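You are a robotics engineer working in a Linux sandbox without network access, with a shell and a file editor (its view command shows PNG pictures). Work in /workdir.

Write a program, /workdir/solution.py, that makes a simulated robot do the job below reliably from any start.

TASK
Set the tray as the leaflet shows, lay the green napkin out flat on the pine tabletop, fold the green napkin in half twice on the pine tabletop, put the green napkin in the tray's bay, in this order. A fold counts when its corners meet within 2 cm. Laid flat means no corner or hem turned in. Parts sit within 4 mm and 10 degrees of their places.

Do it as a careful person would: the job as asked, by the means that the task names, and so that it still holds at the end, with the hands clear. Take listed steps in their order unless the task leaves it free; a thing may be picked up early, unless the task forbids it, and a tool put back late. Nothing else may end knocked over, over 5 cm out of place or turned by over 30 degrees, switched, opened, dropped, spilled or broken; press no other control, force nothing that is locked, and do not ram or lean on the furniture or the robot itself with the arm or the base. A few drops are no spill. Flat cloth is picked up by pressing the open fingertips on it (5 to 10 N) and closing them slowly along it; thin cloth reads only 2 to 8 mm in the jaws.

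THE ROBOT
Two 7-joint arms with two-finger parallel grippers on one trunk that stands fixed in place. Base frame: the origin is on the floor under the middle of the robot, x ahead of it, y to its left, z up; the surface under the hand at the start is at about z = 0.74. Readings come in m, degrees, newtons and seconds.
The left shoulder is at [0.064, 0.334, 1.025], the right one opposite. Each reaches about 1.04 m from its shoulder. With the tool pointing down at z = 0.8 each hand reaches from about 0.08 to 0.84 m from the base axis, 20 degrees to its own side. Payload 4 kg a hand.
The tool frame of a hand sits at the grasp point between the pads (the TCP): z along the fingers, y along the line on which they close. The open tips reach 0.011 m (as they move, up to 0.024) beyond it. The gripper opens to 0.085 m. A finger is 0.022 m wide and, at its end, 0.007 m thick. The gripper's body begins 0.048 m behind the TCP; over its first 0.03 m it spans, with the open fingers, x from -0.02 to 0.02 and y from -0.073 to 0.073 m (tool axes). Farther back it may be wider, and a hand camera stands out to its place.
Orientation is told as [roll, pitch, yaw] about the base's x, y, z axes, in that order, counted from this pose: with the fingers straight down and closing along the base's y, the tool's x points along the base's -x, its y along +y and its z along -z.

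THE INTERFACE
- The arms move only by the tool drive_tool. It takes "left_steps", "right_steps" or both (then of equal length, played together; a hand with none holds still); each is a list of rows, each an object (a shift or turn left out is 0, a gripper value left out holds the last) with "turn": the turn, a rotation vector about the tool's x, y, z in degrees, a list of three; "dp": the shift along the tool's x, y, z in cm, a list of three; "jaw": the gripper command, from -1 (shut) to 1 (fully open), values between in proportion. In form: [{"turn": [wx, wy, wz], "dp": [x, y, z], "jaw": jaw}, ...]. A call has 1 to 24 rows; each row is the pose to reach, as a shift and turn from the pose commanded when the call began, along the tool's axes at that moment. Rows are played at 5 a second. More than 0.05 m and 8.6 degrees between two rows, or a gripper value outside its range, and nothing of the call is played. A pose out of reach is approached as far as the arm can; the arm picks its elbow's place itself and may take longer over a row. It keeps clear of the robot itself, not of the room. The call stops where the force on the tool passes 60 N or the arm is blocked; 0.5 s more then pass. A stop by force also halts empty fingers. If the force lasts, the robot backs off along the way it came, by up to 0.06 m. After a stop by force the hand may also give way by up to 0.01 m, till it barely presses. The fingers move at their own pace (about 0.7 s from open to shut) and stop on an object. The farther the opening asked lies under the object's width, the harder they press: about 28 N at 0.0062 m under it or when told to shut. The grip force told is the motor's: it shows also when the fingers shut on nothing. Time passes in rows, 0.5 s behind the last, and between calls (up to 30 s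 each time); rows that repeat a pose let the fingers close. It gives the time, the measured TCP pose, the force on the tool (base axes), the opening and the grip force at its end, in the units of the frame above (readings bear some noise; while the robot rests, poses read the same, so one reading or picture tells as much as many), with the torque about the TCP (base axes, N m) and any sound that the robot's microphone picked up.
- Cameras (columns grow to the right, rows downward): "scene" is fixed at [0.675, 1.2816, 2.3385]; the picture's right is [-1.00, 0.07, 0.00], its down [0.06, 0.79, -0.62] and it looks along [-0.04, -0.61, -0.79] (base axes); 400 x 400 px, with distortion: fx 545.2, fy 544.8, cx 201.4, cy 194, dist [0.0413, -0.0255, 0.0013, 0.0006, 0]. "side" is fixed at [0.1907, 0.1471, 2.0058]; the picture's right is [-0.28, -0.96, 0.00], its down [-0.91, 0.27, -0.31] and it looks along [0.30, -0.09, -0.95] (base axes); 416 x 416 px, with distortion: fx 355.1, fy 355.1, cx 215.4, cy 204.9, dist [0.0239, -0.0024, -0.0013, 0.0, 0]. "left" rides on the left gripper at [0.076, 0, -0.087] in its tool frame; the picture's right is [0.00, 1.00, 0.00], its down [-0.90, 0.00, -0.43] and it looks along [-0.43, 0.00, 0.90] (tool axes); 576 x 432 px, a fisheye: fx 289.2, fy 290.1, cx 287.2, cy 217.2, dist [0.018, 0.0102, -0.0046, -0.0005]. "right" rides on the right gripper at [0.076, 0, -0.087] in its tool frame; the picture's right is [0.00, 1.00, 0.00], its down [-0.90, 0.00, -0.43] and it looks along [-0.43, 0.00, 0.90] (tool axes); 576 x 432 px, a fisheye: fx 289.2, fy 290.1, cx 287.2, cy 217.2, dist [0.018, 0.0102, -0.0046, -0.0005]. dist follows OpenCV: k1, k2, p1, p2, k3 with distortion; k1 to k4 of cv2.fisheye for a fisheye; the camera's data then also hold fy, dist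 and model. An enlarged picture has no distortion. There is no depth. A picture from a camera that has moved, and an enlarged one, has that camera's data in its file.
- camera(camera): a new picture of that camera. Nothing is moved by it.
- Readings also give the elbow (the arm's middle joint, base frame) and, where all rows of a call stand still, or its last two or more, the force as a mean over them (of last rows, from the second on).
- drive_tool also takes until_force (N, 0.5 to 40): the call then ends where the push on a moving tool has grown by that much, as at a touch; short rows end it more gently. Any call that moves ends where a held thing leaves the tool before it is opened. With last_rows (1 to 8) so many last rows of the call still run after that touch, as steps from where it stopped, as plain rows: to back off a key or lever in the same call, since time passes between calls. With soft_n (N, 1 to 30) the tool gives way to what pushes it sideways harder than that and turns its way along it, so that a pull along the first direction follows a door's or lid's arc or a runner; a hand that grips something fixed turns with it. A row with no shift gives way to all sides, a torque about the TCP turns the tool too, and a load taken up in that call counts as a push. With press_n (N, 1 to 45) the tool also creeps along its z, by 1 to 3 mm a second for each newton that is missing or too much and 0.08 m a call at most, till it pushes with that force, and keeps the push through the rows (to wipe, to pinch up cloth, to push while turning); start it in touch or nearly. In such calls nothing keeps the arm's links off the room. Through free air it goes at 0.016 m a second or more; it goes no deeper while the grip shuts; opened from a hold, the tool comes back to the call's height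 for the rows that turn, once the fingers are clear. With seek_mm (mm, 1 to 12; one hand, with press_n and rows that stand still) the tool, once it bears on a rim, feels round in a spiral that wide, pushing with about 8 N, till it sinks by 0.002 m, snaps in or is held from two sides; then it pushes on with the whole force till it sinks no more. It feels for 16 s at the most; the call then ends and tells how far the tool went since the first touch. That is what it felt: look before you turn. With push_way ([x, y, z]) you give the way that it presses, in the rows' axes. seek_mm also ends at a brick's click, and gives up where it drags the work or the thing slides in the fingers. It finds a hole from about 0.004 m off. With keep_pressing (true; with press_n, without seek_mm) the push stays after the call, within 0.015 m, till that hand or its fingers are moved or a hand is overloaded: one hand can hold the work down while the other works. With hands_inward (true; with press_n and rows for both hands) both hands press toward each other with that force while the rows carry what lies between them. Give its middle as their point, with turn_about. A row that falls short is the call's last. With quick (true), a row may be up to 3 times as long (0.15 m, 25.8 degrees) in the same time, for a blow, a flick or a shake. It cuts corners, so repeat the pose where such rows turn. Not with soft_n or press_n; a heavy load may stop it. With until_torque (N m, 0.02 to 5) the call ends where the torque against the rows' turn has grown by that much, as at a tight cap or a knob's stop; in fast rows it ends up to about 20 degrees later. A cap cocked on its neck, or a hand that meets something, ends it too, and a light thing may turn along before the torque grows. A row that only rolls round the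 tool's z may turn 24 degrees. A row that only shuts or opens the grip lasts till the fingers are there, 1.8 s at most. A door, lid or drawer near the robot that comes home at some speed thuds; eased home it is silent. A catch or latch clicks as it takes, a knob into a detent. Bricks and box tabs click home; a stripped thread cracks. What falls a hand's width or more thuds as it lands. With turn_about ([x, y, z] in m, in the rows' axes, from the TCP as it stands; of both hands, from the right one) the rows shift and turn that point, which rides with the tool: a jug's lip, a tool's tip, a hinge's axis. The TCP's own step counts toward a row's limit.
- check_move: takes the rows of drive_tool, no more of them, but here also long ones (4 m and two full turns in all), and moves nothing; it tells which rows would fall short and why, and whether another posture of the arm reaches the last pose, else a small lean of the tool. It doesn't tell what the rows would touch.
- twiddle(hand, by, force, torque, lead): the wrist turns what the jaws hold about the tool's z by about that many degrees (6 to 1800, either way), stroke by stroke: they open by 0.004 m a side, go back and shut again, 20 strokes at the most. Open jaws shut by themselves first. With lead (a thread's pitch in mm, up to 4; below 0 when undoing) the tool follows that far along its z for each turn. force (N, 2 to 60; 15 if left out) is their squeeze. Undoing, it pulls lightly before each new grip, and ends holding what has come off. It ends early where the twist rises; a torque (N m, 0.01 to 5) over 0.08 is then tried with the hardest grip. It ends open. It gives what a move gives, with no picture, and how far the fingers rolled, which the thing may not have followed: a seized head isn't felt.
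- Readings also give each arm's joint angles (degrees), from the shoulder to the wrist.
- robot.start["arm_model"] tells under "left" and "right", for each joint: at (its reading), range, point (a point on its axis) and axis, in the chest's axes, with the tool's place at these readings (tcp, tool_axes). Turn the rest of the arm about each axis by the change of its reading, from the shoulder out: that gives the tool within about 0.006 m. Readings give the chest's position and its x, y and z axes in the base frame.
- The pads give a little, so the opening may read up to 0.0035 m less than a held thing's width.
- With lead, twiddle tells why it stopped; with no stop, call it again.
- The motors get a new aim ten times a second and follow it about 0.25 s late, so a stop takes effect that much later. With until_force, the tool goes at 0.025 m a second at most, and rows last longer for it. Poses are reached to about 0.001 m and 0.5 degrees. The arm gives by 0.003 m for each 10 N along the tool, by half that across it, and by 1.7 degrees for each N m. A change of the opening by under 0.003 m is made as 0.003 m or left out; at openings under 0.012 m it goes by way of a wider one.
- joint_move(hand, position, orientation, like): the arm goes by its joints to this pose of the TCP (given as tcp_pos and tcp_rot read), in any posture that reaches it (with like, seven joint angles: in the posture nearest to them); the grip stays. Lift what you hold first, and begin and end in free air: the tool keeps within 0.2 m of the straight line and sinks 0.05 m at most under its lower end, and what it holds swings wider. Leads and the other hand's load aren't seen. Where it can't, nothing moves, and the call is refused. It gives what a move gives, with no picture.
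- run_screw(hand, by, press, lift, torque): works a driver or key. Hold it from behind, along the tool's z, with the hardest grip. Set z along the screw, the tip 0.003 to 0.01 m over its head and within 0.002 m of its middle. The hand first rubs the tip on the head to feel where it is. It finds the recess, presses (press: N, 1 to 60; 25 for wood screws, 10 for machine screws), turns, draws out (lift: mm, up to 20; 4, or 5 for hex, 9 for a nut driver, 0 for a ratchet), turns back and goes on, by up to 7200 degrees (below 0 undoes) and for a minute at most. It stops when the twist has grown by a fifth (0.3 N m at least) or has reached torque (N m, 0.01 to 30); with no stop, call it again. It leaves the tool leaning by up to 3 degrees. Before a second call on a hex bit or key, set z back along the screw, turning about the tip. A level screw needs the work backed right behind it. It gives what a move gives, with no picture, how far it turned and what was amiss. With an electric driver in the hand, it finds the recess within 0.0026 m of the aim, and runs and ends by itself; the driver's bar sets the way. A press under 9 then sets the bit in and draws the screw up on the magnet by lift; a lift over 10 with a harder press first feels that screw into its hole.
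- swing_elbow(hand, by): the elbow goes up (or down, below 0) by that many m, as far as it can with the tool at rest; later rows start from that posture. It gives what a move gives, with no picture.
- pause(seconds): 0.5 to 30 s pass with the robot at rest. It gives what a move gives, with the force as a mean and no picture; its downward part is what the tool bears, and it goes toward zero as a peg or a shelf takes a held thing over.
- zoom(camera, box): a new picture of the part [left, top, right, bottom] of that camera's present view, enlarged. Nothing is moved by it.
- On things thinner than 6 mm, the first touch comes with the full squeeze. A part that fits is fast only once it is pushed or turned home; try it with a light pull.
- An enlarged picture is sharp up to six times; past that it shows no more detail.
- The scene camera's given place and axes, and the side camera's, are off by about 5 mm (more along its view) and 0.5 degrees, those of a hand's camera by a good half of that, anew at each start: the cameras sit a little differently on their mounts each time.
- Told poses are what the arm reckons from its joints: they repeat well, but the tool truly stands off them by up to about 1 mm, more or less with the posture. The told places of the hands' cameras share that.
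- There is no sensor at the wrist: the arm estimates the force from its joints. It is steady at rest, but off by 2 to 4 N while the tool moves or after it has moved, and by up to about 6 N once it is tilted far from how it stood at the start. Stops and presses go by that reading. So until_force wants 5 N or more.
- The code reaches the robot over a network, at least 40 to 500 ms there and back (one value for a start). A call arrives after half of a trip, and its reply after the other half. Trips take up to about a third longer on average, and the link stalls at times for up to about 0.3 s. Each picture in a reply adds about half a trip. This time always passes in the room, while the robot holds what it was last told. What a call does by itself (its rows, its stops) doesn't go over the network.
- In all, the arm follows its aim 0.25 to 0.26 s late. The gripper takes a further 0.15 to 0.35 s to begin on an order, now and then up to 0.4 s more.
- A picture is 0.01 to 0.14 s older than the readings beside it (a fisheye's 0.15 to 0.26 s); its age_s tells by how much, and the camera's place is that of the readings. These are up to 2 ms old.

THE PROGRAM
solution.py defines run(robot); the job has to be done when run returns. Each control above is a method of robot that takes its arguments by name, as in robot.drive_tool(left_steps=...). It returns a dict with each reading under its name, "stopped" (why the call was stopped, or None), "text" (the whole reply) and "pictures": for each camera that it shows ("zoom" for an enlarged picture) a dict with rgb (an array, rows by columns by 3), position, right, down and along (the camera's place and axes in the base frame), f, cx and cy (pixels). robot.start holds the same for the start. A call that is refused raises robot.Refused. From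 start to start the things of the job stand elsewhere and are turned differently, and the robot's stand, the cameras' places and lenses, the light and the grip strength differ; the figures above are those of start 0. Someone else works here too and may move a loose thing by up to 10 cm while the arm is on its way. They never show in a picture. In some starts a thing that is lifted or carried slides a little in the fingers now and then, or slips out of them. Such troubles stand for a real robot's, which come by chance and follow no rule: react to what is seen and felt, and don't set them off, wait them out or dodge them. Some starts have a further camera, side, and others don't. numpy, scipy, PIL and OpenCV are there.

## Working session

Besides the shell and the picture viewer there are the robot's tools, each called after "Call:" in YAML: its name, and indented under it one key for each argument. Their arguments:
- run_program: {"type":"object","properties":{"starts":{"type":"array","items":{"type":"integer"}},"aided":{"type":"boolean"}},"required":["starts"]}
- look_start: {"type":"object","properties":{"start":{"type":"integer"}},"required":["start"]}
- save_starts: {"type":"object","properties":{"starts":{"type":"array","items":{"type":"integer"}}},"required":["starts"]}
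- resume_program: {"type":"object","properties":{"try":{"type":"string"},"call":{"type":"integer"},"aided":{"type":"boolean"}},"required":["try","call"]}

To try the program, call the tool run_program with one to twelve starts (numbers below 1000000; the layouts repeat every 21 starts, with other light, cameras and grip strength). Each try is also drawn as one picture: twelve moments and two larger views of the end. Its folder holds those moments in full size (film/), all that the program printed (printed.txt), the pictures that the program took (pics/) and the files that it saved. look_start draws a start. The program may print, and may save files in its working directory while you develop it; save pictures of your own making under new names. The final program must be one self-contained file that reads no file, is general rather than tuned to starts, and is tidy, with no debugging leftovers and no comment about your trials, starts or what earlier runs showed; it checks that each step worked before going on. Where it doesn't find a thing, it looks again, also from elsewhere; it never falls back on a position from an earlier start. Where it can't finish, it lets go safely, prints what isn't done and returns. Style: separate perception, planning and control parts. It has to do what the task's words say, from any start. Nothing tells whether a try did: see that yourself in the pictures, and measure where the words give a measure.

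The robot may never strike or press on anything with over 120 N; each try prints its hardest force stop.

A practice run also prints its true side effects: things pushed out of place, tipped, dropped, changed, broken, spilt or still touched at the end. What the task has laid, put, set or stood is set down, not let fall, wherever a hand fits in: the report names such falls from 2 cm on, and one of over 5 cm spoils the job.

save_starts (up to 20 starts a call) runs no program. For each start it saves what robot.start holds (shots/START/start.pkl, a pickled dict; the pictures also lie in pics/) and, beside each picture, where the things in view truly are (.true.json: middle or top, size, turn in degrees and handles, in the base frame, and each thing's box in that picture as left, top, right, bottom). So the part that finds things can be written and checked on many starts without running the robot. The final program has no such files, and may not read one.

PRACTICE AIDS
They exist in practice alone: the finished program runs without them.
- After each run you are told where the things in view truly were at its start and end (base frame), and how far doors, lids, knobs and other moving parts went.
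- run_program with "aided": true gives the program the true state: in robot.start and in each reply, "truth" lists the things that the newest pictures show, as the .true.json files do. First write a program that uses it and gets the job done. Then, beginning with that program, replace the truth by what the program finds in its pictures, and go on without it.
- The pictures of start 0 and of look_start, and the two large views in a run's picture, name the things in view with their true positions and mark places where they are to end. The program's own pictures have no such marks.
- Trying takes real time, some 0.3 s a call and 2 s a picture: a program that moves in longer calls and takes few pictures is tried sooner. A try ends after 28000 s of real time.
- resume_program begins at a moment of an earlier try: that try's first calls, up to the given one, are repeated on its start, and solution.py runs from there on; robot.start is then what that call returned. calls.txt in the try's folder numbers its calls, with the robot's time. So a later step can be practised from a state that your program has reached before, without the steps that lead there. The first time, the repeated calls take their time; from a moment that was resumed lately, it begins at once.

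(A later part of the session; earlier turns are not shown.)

```bash
cd /workdir; wc -l src/* dev/*.py dev/*.sh; cat src/p0_head.py src/p1_camera.py
```

```text
   180 src/p0_head.py
   169 src/p1_camera.py
    61 src/p2_tray.py
   114 src/p3_parts.py
    78 src/p4_napkin.py
   113 src/q1_poses.py
   137 src/q2_grasps.py
   102 src/q3_folds.py
   114 src/r1_arms.py
   121 src/r2_bench.py
   162 src/r3_tray.py
   214 src/r4_napkin.py
    28 src/r9_run.py
   101 dev/b2.py
    91 dev/base.py
    50 dev/c2.py
    72 dev/c3.py
    26 dev/cl.py
    32 dev/cloth.py
    81 dev/dbg.py
     4 dev/ed.py
    55 dev/lib.py
    46 dev/m.py
    39 dev/mock.py
    15 dev/mont.py
     1 dev/notray.py
    15 dev/recs.py
    17 dev/show.py
    12 dev/t1.py
    11 dev/t10.py
    22 dev/t11.py
     7 dev/t12.py
    28 dev/t13.py
     8 dev/t14.py
    22 dev/t2.py
    12 dev/t3.py
    17 dev/t4.py
    13 dev/t5.py
    20 dev/t6.py
    15 dev/t7.py
    24 dev/t8.py
    16 dev/t9.py
     8 dev/truth.py
    10 dev/v.py
    67 dev/x1.py
     3 dev/build.sh
     6 dev/sum.sh
  2559 total
"""Sets the guest tray as its leaflet shows, folds the napkin twice and lays it in the tray's bay.

Lengths are in metres and angles in degrees, in the robot's base frame.
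"""
from dataclasses import dataclass, replace
from itertools import product

import cv2
import numpy as np
from scipy import ndimage, optimize
from scipy.spatial.transform import Rotation as Rot

# ======================================================================================================
# The robot and the things of the job
# ======================================================================================================

HANDS = ('left', 'right')
SHOULDER = {'left': np.array([0.064, 0.334, 1.025]), 'right': np.array([0.064, -0.334, 1.025])}
UPPER_ARM, FOREARM, HAND_LENGTH, ELBOW_ROOM = 0.4208, 0.3143, 0.3095, 0.075
FULL_GAP = 0.085
CARRY_RISE = 0.09
CAMERA_SEAT = np.array([0.076, 0.0, -0.087])
CAMERA_AXES = np.array([[0, 1, 0], [-0.9026, 0, -0.4304], [-0.4304, 0, 0.9026]]).T
UP = np.array([0.0, 0.0, 1.0])

TABLE_Z, WALL_GAP = 0.740, 0.04
TRAY_TOP, SEAT_Z = TABLE_Z + 0.026, TABLE_Z + 0.016
TRAY_HALF = np.array([0.180, 0.115])
BAY_CENTRE, BAY_HALF, BAY_Z = np.array([-0.0625, 0.0]), np.array([0.1113, 0.108]), TABLE_Z + 0.008
WELLS = [(0.138, 0.074, 0.0245), (0.138, -0.074, 0.0245), (0.0795, 0.027, 0.0215), (0.0795, -0.027, 0.0215),
         (0.0795, 0.081, 0.0175), (0.0795, -0.081, 0.0175)]
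SLOT, SLOT_HALF = (0.142, 0.0), (0.0015, 0.030)
CARD_BLOCK_HALF, CARD_BLOCK_TOP = (0.0175, 0.045), TABLE_Z + 0.016
LEAFLET_HALF, LEAFLET_HEIGHT = np.array([0.097, 0.210]), 0.265
CHECK_SIDE, NAPKIN_Z = 0.016, TABLE_Z + 0.001
OPEN, HALVED, QUARTERED = np.array([0.350, 0.350]), np.array([0.350, 0.175]), np.array([0.175, 0.175])
PINE_TINT, WALNUT_TINT, PAPER_TINT = np.array([0.18, 0.31]), np.array([0.12, -0.05]), np.array([-0.12, -0.20])
CREAM_TINT, GREENNESS = np.array([-0.10, -0.10]), np.float32([-1.0, 0.5])


@dataclass(frozen=True)
class Kind:
    """A kind of part. grip is the height at which the pads take it; profile gives the radii and heights of what
    shows the tint; grooves are the bearings of a pumpkin's grooves as it stands in the leaflet."""
    name: str
    radius: float
    height: float
    grip: float
    tint: tuple
    profile: tuple = ()
    grooves: tuple = ()


PUMPKIN_PROFILE = ((0.009, 0.0), (0.015, 0.005), (0.0185, 0.011), (0.0193, 0.018), (0.0186, 0.024), (0.016, 0.030), (0.010, 0.034))
CAP_PROFILE = ((0.0135, 0.047), (0.0135, 0.052), (0.011, 0.056), (0.006, 0.058))
CUP = Kind('copper cup', 0.023, 0.040, 0.029, (0.30, 0.15), ((0.0231, 0.0), (0.0232, 0.041)))
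CANDLE = Kind('votive candle', 0.018, 0.063, 0.056, (-0.07, -0.06), ((0.018, 0.0), (0.018, 0.063)))
CARD = Kind('thanks card', 0.029, 0.060, 0.050, (-0.08, -0.10))
WHITE_PUMPKIN = Kind('mini white pumpkin', 0.0195, 0.033, 0.024, (-0.08, -0.09), PUMPKIN_PROFILE,
                     (25, 54, 90, 120, 166, 201, 239, 266, 305, 340))
ORANGE_PUMPKIN = Kind('mini orange pumpkin', 0.0195, 0.034, 0.024, (0.35, 0.35), PUMPKIN_PROFILE,
                      (18, 58, 90, 124, 155, 202, 238, 273, 301, 340))
SALT = Kind('salt shaker', 0.016, 0.058, 0.038, (0.03, 0.35), CAP_PROFILE)
PEPPER = Kind('pepper shaker', 0.016, 0.058, 0.038, (0.03, 0.35), CAP_PROFILE)


@dataclass(frozen=True, eq=False)
class Part:
    """A part with the middle of its foot at a point; unturned axes are as the leaflet shows it."""
    kind: Kind
    foot: np.ndarray
    axes: np.ndarray
    support: float = 1.0

    @property
    def yaw(self):
        return bearing(self.axes[:, 0])

    def points(self, local):
        return self.foot + local @ self.axes.T


@dataclass(frozen=True)
class Frame:
    """A place and a turn on the table."""
    x: float
    y: float
    yaw: float

    def point(self, local, z):
        local = np.asarray(local, float)
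        return (np.array([self.x, self.y, 0]) + local[..., :1] * unit(self.yaw) + local[..., 1:2] * unit(self.yaw + 90)
                + np.asarray(z)[..., None] * UP)

    def local(self, points):
        offset = np.asarray(points)[..., :2] - [self.x, self.y]
        return np.stack([offset @ unit(self.yaw)[:2], offset @ unit(self.yaw + 90)[:2]], -1)


@dataclass(frozen=True)
class Place:
    """Where in the tray a part belongs, with the heights of the floor and of the rim of its seat."""
    kind: Kind
    spot: tuple
    floor: float = SEAT_Z
    rim: float = TRAY_TOP

    def part(self, tray, yaw=0.0):
        return Part(self.kind, tray.point(self.spot[:2], self.floor), yaw_axes(tray.yaw + yaw))


LEAFLET_STEPS = (Place(CUP, WELLS[0]), Place(CUP, WELLS[1]),
                 *(Place(CANDLE, well, SEAT_Z + 0.004, SEAT_Z + CUP.height) for well in WELLS[:2]), Place(CARD, SLOT),
                 Place(WHITE_PUMPKIN, WELLS[2]), Place(ORANGE_PUMPKIN, WELLS[3]), Place(SALT, WELLS[4]), Place(PEPPER, WELLS[5]))


class Trouble(Exception):
    """A step did not work."""


def unit(angle):
    angle = np.radians(angle)
    return np.stack([np.cos(angle), np.sin(angle), 0 * angle], -1)


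def bearing(vector):
    return np.degrees(np.arctan2(vector[..., 1], vector[..., 0]))


def wrap(angle, period=360):
    return (angle + period / 2) % period - period / 2


def norm(vector):
    return np.linalg.norm(vector, axis=-1)


def direction(vector):
    return vector / norm(vector)[..., None]


def yaw_axes(yaw):
    return Rot.from_euler('z', yaw, degrees=True).as_matrix()


def argmax(array):
    return np.unravel_index(np.argmax(array), array.shape)


def grid(xs, ys, cell):
    return np.stack(np.meshgrid(np.arange(*xs, cell), np.arange(*ys, cell), indexing='ij'), -1)


def ring(radius, z, count=48):
    return unit(np.linspace(0, 360, count, endpoint=False)) * radius + z * UP


def box(half, levels):
    return np.array([(x * half[0], y * half[1], z) for z in levels for x, y in ((1, 1), (-1, 1), (-1, -1), (1, -1))])


def square(centre, half, height=0.0):
    return centre + box((half, half), [0, height])


def tip_length(gap):
    """How far the fingertips reach beyond the TCP at an opening."""
    return np.interp(gap, [0, 0.02, 0.035, 0.05, 0.07, FULL_GAP], [0.0245, 0.024, 0.0228, 0.0207, 0.016, 0.011])


def hand_pieces(gap):
    """Convex pieces that make up the fingers and the palm at an opening, as points in the hand's own axes."""
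    def section(back, side):
        thick = np.interp(back, [0, 0.015, 0.0375, 0.051, 0.085], [0.007, 0.009, 0.016, 0.032, 0.067 - gap / 2])
        wide = np.interp(back, [0.025, 0.035, 0.055], [0.011, 0.014, 0.020])
        inner = np.interp(back, [0.045, 0.07], [gap / 2, 0.005])
        return [(x, side * y, tip_length(gap) - back) for x in (-wide, 0, wide) for y in np.linspace(inner, gap / 2 + thick, 3)]

    fingers = [np.array(section(back, side) + section(back + 0.0085, side)) for back in np.r_[0:0.08:0.0085] for side in (-1, 1)]
    return fingers + [ring(0.038, -0.075, 12), np.vstack([box((0.02, y), [-0.048, -0.075]) for y in (0.01, 0.03)])]


# ======================================================================================================
# Perception
# ======================================================================================================
# Things are told from the table by their tint, the logarithms of red over green and of green over blue,
# which neither the wood's grain nor shadows change much. Tints are counted from the table's own.

@dataclass
class Camera:
    """What has been learnt of a hand camera: its seat's error (shift, turn) and the table's tint in it."""
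    mount: np.ndarray
    table_tint: np.ndarray = None


class Picture:
    """One picture of a hand camera, placed by the hand's own reading."""

    def __init__(self, data, camera, tcp, gap):
        self.camera = camera
        self.height, self.width = data['rgb'].shape[:2]
        self.focal = np.array([data['f'], data.get('fy', data['f'])])
        self.centre = np.array([data['cx'], data['cy']])
        self.lens = np.array(data['dist']) if data.get('model') == 'fisheye' else None
        self.told_axes = Rot.from_matrix(np.c_[data['right'], data['down'], data['along']])
        self.told_position = tcp + self.told_axes.apply(CAMERA_SEAT @ CAMERA_AXES)
        self.clear = self._clear_of_hand(gap)
        logs = np.log(cv2.GaussianBlur(np.asarray(data['rgb'], np.float32), (0, 0), 0.8) + 6)
        red = logs[..., 0]
        self.glare = np.clip((red - max(red.max() - 0.12, np.median(red) + 0.12)) / 0.08, 0, 1)
        self.shade = logs.mean(-1)
        self.tint = logs[..., :2] - logs[..., 1:]
        if camera.table_tint is None:
            camera.table_tint = self._table_tint()
        self.tint -= camera.table_tint

    @property
    def position(self):
        return self.told_position + self.told_axes.apply(self.camera.mount[:3])

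    @property
    def axes(self):
        return (self.told_axes * Rot.from_rotvec(self.camera.mount[3:])).as_matrix()

    def project(self, points):
        local = (np.asarray(points, float) - self.position) @ self.axes
        flat, depth = local[..., :2], local[..., 2:]
        if self.lens is None:
            return np.clip(flat / np.maximum(depth, 1e-4), -9, 9) * self.focal + self.centre
        radius = norm(flat)[..., None] + 1e-12
        angle = np.minimum(np.arctan2(radius, depth), 1.5)
        return flat / radius * angle * np.polyval(np.r_[self.lens[3::-1], 1], angle ** 2) * self.focal + self.centre

    def sample(self, image, points, border=cv2.BORDER_REPLICATE):
        """Values of an image of this picture's size at points in space."""
        pixels = self.project(points).astype(np.float32)
        grid = pixels.reshape(-1, pixels.shape[-2], 2)
        values = cv2.remap(image, grid[..., 0], grid[..., 1], cv2.INTER_LINEAR, borderMode=border)
        return values.reshape(pixels.shape[:-1] + image.shape[2:])

    def sees(self, points):
        return self.sample(self.clear, points, cv2.BORDER_CONSTANT) > 0.99

    def tinged(self, tint):
        """How far each pixel lies from the table's tint (0) toward another (1)."""
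        return self.tint @ np.float32(tint / np.dot(tint, tint))

    def likeness(self, tint):
        """From 0 to 1, how much each pixel looks like a tint."""
        return np.clip(self.tinged(tint) - abs(self.tinged([-tint[1], tint[0]])), 0, 1)

    def _clear_of_hand(self, gap):
        clear = np.ones((self.height, self.width), np.float32)
        if self.lens is not None:
            rows, columns = np.indices(clear.shape)
            clear[np.hypot(columns - self.centre[0], rows - self.centre[1]) > 1.07 * self.focal[0]] = 0
        for piece in hand_pieces(gap):
            pixels = self.project(self.told_position + self.told_axes.apply((piece - CAMERA_SEAT) @ CAMERA_AXES))
            cv2.fillConvexPoly(clear, cv2.convexHull(pixels.astype(np.int32)), 0)
        return clear

    def _table_tint(self):
        below = Frame(*self.position[:2], 0).point(grid((-0.25, 0.25), (-0.35, 0.35), 0.004), TABLE_Z)
        tints = self.sample(self.tint, below)[self.sees(below)]
        tint = PINE_TINT
        for spread in (0.09, 0.06, 0.04, 0.03):
            tint = np.median(np.vstack([tints[norm(tints - tint) < spread], tint]), axis=0)
        return tint


@dataclass(frozen=True, eq=False)
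class Contour:
    """Points on an edge, with the way across it in which an image falls by about 1."""
    picture: Picture
    image: np.ndarray
    points: np.ndarray
    across: np.ndarray

    def trace(self, reach):
        """How far across the edge truly lies at each point, how much the image falls there, and whether it is in view."""
        pixel = np.median(norm(self.points - self.picture.position)) / self.picture.focal[0]
        blur = max(reach / 7, pixel)
        steps = np.linspace(-1, 1, 49) * (reach + 2 * blur)
        along = np.cross(self.across, direction(self.points - self.picture.position))
        lines = self.points[:, None] + self.across[:, None] * steps[:, None]
        profile = sum(self.picture.sample(self.image, lines + side * blur * along[:, None]) for side in (-1.5, 0, 1.5)) / 3
        sigma = blur / (steps[1] - steps[0])
        fall = -3 * sigma * ndimage.gaussian_filter1d(profile, sigma, order=1, mode='nearest')
        peaks = (fall[:, 1:-1] >= fall[:, :-2]) & (fall[:, 1:-1] > fall[:, 2:])
        best = 1 + np.argmax(peaks * fall[:, 1:-1] * np.exp(-(steps[1:-1] / reach) ** 2), axis=1)
        before, peak, after = (fall[np.arange(len(best)), best + k] for k in (-1, 0, 1))
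        fine = np.clip((after - before) / np.maximum(2 * (2 * peak - before - after), 1e-9), -1, 1)
        offset = steps[best] + fine * (steps[1] - steps[0])
        seen = self.picture.sees(self.points[:, None] + self.across[:, None] * np.r_[-3, 3][:, None] * pixel).all(1)
        return offset, np.where(abs(offset) < reach, peak, 0), seen


def contour_round(picture, image, corners, spacing, falls_outward=True):
    """The contour along a convex polygon in space."""
    sides = np.roll(corners, -1, axis=0) - corners
    normals = np.cross(sides, direction(corners + sides / 2 - picture.position))
    ends = np.cumsum(norm(normals))
    stations = np.arange(spacing / 2, ends[-1], spacing)
    side = np.searchsorted(ends, stations)
    points = corners[side] + sides[side] * (1 - (ends[side] - stations) / norm(normals[side]))[:, None]
    across = direction(normals[side])
    outward = np.sum(across * (points - corners.mean(0))) > 0
    return Contour(picture, image, points, across if outward == falls_outward else -across)


def silhouette(picture, image, points, spacing):
    """The contour round a convex body."""
    local = (points - picture.position) @ picture.axes
    hull = cv2.convexHull(np.float32(local[:, :2] / np.maximum(local[:, 2:], 0.01)), returnPoints=False)
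    return contour_round(picture, image, points[hull[:, 0]], spacing)


def fit_body(contours_of, origin, axes, freedom, reaches, camera=None, tolerance=0.0008):
    """Shifts and turns a body until its contours lie on the edges in the pictures.

    freedom tells how far it may be off along and about its own axes. With a camera, that camera's seat is
    corrected too. Returns the body's place and the share of its contours that found an edge.
    """
    freedom = np.r_[freedom[:3], np.radians(freedom[3:]), [0.0015] * 3, [0.002] * 3] * np.repeat([1, camera is not None], 6)
    free = freedom > 0
    drift = np.r_[np.zeros(6), camera.mount if camera else np.zeros(6)]
    support = 0.0
    for reach in reaches:
        rows, traces = [], []
        for contour in contours_of(origin, axes):
            picture, points, across = contour.picture, contour.points, contour.across
            traces.append(contour.trace(reach))
            rows.append(np.c_[across @ axes, np.cross(points - origin, across) @ axes, -across @ picture.axes,
                              np.cross(across, points - picture.position) @ picture.axes])
        offsets, falls, seen = (np.concatenate(column) for column in zip(*traces))
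        if seen.sum() < 12:
            return origin, axes, 0.0
        slopes, offsets, falls = np.vstack(rows)[seen][:, free], offsets[seen], falls[seen]
        step = np.zeros(12)
        for scale in np.geomspace(reach, max(reach / 5, 0.0003), 6):
            weights = np.clip(falls * 2, 0, 1) / (1 + ((offsets - slopes @ step[free]) / scale) ** 2) ** 2 / 0.001 ** 2
            step[free] = np.linalg.solve(slopes.T * weights @ slopes + np.diag(freedom[free] ** -2),
                                         slopes.T * weights @ offsets - drift[free] / freedom[free] ** 2)
        drift += step
        origin, axes = origin + axes @ step[:3], axes @ Rot.from_rotvec(step[3:6]).as_matrix()
        if camera:
            camera.mount = drift[6:].copy()
        support = np.mean((falls > 0.25) & (abs(offsets - slopes @ step[free]) < tolerance))
    return origin, axes, support
```

```bash
cd /workdir; cat src/p2_tray.py src/p3_parts.py
```

```text
def tray_contours(picture, origin, axes):
    height = TRAY_TOP - TABLE_Z
    rims = [ring(radius, height) + [x, y, 0] for x, y, radius in WELLS]
    rims += [box(SLOT_HALF, [height]) + [*SLOT, 0], box(BAY_HALF, [height]) + [*BAY_CENTRE, 0]]
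    outline = silhouette(picture, picture.tint[..., 0] / 0.12, origin + box(TRAY_HALF, [0, height]) @ axes.T, 0.004)
    shade = picture.shade / 0.2
    return [outline] + [contour_round(picture, shade, origin + rim @ axes.T, 0.003, False) for rim in rims]


def fit_tray(pictures, tray, reach, camera=None, movable=True):
    """The tray's place near a guess, and how well the pictures bear it out."""
    origin, axes, support = fit_body(
        lambda *place: [contour for picture in pictures for contour in tray_contours(picture, *place)],
        tray.point((0, 0), TABLE_Z), yaw_axes(tray.yaw), np.array([0.02, 0.02, 0, 0, 0, 5]) * movable,
        np.r_[np.geomspace(reach, 0.002, 5), 0.0015, 0.0015], camera)
    return Frame(*origin[:2], bearing(axes[:, 0])), support


def find_tray(picture):
    """The tray anywhere in a picture, or None."""
    cell, best, most = 0.004, None, 0.4
    inner = np.round(2 * TRAY_HALF / cell).astype(int)
    walnut = np.clip(picture.tinged(WALNUT_TINT), 0, 1)
    for yaw in np.r_[-40:41:4]:
        cells = Frame(*picture.position[:2], yaw).point(grid((-0.5, 0.5), (-0.6, 0.6), cell), TRAY_TOP)
        votes = (2 * picture.sample(walnut, cells) - 1) * picture.sees(cells)
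        inside, around = (ndimage.uniform_filter(votes, size, mode='constant') * size.prod() for size in (inner, inner + 8))
        score = (2 * inside - around) / inner.prod()
        if score.max() > most:
            best, most = Frame(*cells[argmax(score)][:2], yaw), score.max()
    return best and fit_tray([picture], best, 0.015)[0]


def find_leaflet(picture, tray):
    """The near right corner of the leaflet's stand behind the tray, or None."""
    cells = tray.point(grid((0.185, 0.42), (-0.30, 0.30), 0.002), TABLE_Z)
    paper = ndimage.binary_opening((picture.sample(picture.tinged(PAPER_TINT), cells) > 0.4) & picture.sees(cells), np.ones((4, 4)))
    patches, count = ndimage.label(paper)
    sizes = np.bincount(patches.ravel())[1:]
    if not count or sizes.max() < 1500:
        return None
    corner = np.percentile(tray.local(cells[patches == sizes.argmax() + 1]), 0.3, axis=0) - 0.002
    return Frame(*tray.point(corner, 0)[:2], tray.yaw)


def table_edge(picture, origin, outward, half):
    """How far the tabletop reaches from a point on it toward a bearing, judged over a stretch of its edge; or None."""
    cell = 0.001
    cells = Frame(*origin[:2], outward).point(grid((0, 0.55), (-half, half), cell)[:, ::4], TABLE_Z)
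    colours = np.dstack([picture.sample(picture.tint, cells), picture.sample(picture.shade, cells) / 3])
    change = norm(ndimage.gaussian_filter(colours, (2, 1, 0), order=(1, 0, 0))) * 5
    pine = ndimage.uniform_filter1d(np.float32(norm(colours[..., :2]) < 0.06), 9, axis=0)
    seen = ndimage.minimum_filter1d(picture.sees(cells), 13, axis=0)
    count = np.maximum(seen.sum(1), seen.shape[1] / 3)
    share = ((change > 0.04) * seen * np.roll(pine, 7, axis=0)).sum(1) / count
    if share.max() < 0.5:
        return None
    first = np.argmax(share > 0.8 * share.max())
    return (first + np.argmax((np.minimum(change, 0.5) * seen).sum(1)[first:first + 8])) * cell


def shape_of(kind):
    if kind is CARD:
        return box((0.0012, CARD.radius), [0, CARD.height + 0.0005])
    return np.vstack([ring(radius, z) for radius, z in kind.profile])


def part_contours(picture, part, hidden):
    """The edges of a part's tint, leaving out what lies under a height over its foot."""
    image = np.clip(picture.tinged(part.kind.tint), -0.7, 1.3)
    if part.kind in (CUP, SALT, PEPPER):
        image += (1.3 - image) * picture.glare
    outline = silhouette(picture, image, part.points(shape_of(part.kind)), 0.0012)
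    shown = (outline.points - part.foot) @ part.axes[:, 2] > hidden - 0.0005
    return [replace(outline, points=outline.points[shown], across=outline.across[shown])]


def fit_part(picture, part, freedom, reach, hidden=0.0):
    """A part's place near a guess; freedom is as for fit_body."""
    origin, axes, support = fit_body(
        lambda *place: part_contours(picture, Part(part.kind, *place), hidden), part.foot, part.axes, np.array(freedom),
        np.r_[np.geomspace(reach, 0.002, 4), 0.0015], tolerance=0.0012)
    return Part(part.kind, origin, axes, support)


def fit_standing(picture, part, reach):
    """The same for a part on the table, where a candle's side takes the table's tint and the card's foot is in its block."""
    hidden = {CANDLE: 0.045, CARD: 0.010}.get(part.kind, 0.0)
    return fit_part(picture, part, [0.02, 0.02, 0, 0, 0, 15 * (part.kind is CARD)], reach, hidden)


def pumpkin_turn(picture, part):
    """The yaw at which a pumpkin's grooves best match the notches in its outline, and how well they do."""
    bearings = np.arange(360.0)
    rim = part.foot + np.array([unit(bearings) * radius + 0.018 * UP for radius in np.r_[0.017:0.0196:0.0005]])
    body = picture.sample(np.clip(picture.tinged(part.kind.tint), 0, 1), rim).mean(0)
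    grooves = np.exp(-(wrap(bearings[:, None] - part.kind.grooves) / 6) ** 2).sum(1)
    notches, grooves = (direction(wave - ndimage.gaussian_filter1d(wave, 14, mode='wrap')) for wave in (1e-6 * bearings - body, grooves))
    match = np.array([notches @ np.roll(grooves, turn) for turn in range(360)])
    return wrap(match.argmax()), match.max()


def has_stem(picture, part):
    top = part.foot + part.kind.height * UP
    middle = picture.sample(picture.shade, Frame(*top[:2], 0).point(grid((-0.006, 0.0061), (-0.006, 0.0061), 0.001), top[2]))
    return np.percentile(picture.sample(picture.shade, top + ring(0.011, 0)), 30) - ndimage.gaussian_filter(middle, 1.5).min() > 0.25


def shaker_brightness(picture, part):
    """How much brighter a shaker's filling is than the table round it."""
    around = unit(np.r_[0:360:6])
    facing = around[around @ direction(picture.position - part.foot) > -0.05]
    filling = part.foot + np.array([facing * 0.0152 + z * UP for z in (0.040, 0.042, 0.044)])
    return np.median(picture.sample(picture.shade, filling)) - np.median(picture.sample(picture.shade, part.foot + around * 0.04))


def spot_parts(picture, kind, centre, half):
    """Parts of a kind that a picture shows standing within a level square, the surest first."""
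    cell, foot_z = 0.002, centre[2] + (0.006 if kind is CARD else 0.0)
    x, y = np.moveaxis(grid((-0.042, 0.043), (-0.042, 0.043), cell), -1, 0)
    if kind is CARD:
        top, turns = CARD.height, np.r_[-90:90:6]
    else:
        (radius, top), turns = max(kind.profile), [0]
    cells = Frame(*centre[:2], 0).point(grid((-half - 0.04, half + 0.04), (-half - 0.04, half + 0.04), cell), foot_z + top)
    view, seen = picture.sample(picture.likeness(kind.tint), cells), picture.sees(cells)

    def mean(mask):
        return cv2.filter2D(view * seen, -1, np.float32(mask / mask.sum()))

    scores = []
    for turn in turns:
        if kind is CARD:
            across, along = np.moveaxis(Frame(0, 0, turn).local(np.dstack([x, y])), -1, 0)
            line, short = abs(across) < 0.0016, abs(along) < 0.027
            flanks = [mean(short & (abs(across - side) < 0.0016)) for side in (-0.006, 0.006)]
            scores.append(mean(line & short) - mean(line & (abs(along) > 0.033)) - np.minimum(*flanks))
        else:
            scores.append(mean(np.hypot(x, y) < radius) - mean(abs(np.hypot(x, y) - radius - 0.006) < 0.004))
    score, turn = np.max(scores, axis=0) * seen * (abs(cells - centre)[..., :2].max(-1) < half), np.argmax(scores, axis=0)
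    found = []
    for peak in zip(*np.nonzero((score == ndimage.maximum_filter(score, 15)) & (score > 0.25))):
        part = fit_standing(picture, Part(kind, cells[peak] - top * UP, yaw_axes(turns[turn[peak]])), 0.008)
        in_view = picture.sees(part.points(shape_of(kind))).mean()
        if kind in (CANDLE, WHITE_PUMPKIN) and has_stem(picture, part) != (kind is WHITE_PUMPKIN):
            continue
        found.append(replace(part, support=part.support * in_view))
    return sorted(found, key=lambda part: -part.support)


def spot_all(picture, centre, half):
    """All parts that stand within a level square. Kinds that others can be taken for come first."""
    found = []
    for kind in (CUP, ORANGE_PUMPKIN, SALT, CANDLE, WHITE_PUMPKIN, CARD):
        for part in spot_parts(picture, kind, centre, half):
            if part.support > (0.85 if kind is CARD else 0.63) and all(norm(part.foot - other.foot) > 0.025 for other in found):
                found.append(replace(part, kind=PEPPER) if kind is SALT and shaker_brightness(picture, part) < -0.35 else part)
    return found


def fit_held(picture, part):
    """A part's place in the fingers near a guess, whose height is taken as known."""
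    fitted = fit_part(picture, part, [0.002, 0.002, 0, 0, 1.5, 4] if part.kind is CARD else [0.002, 0.002, 0, 0, 0, 0], 0.004)
    return replace(fitted, axes=yaw_axes(fitted.yaw))


def fit_seated(picture, place, tray):
    """The part that shows in a seat, and whether it sits there as it should."""
    goal = place.part(tray)
    part = fit_part(picture, goal, [0.005, 0.005, 0, 0, 0, 5 * (goal.kind is CARD)], 0.004, place.rim - place.floor)
    if part.kind.grooves:
        part = replace(part, axes=yaw_axes(pumpkin_turn(picture, part)[0]))
    return part, part.support > 0.5 and norm(part.foot - goal.foot) < 0.0035 and abs(wrap(part.yaw - goal.yaw)) < 7
```

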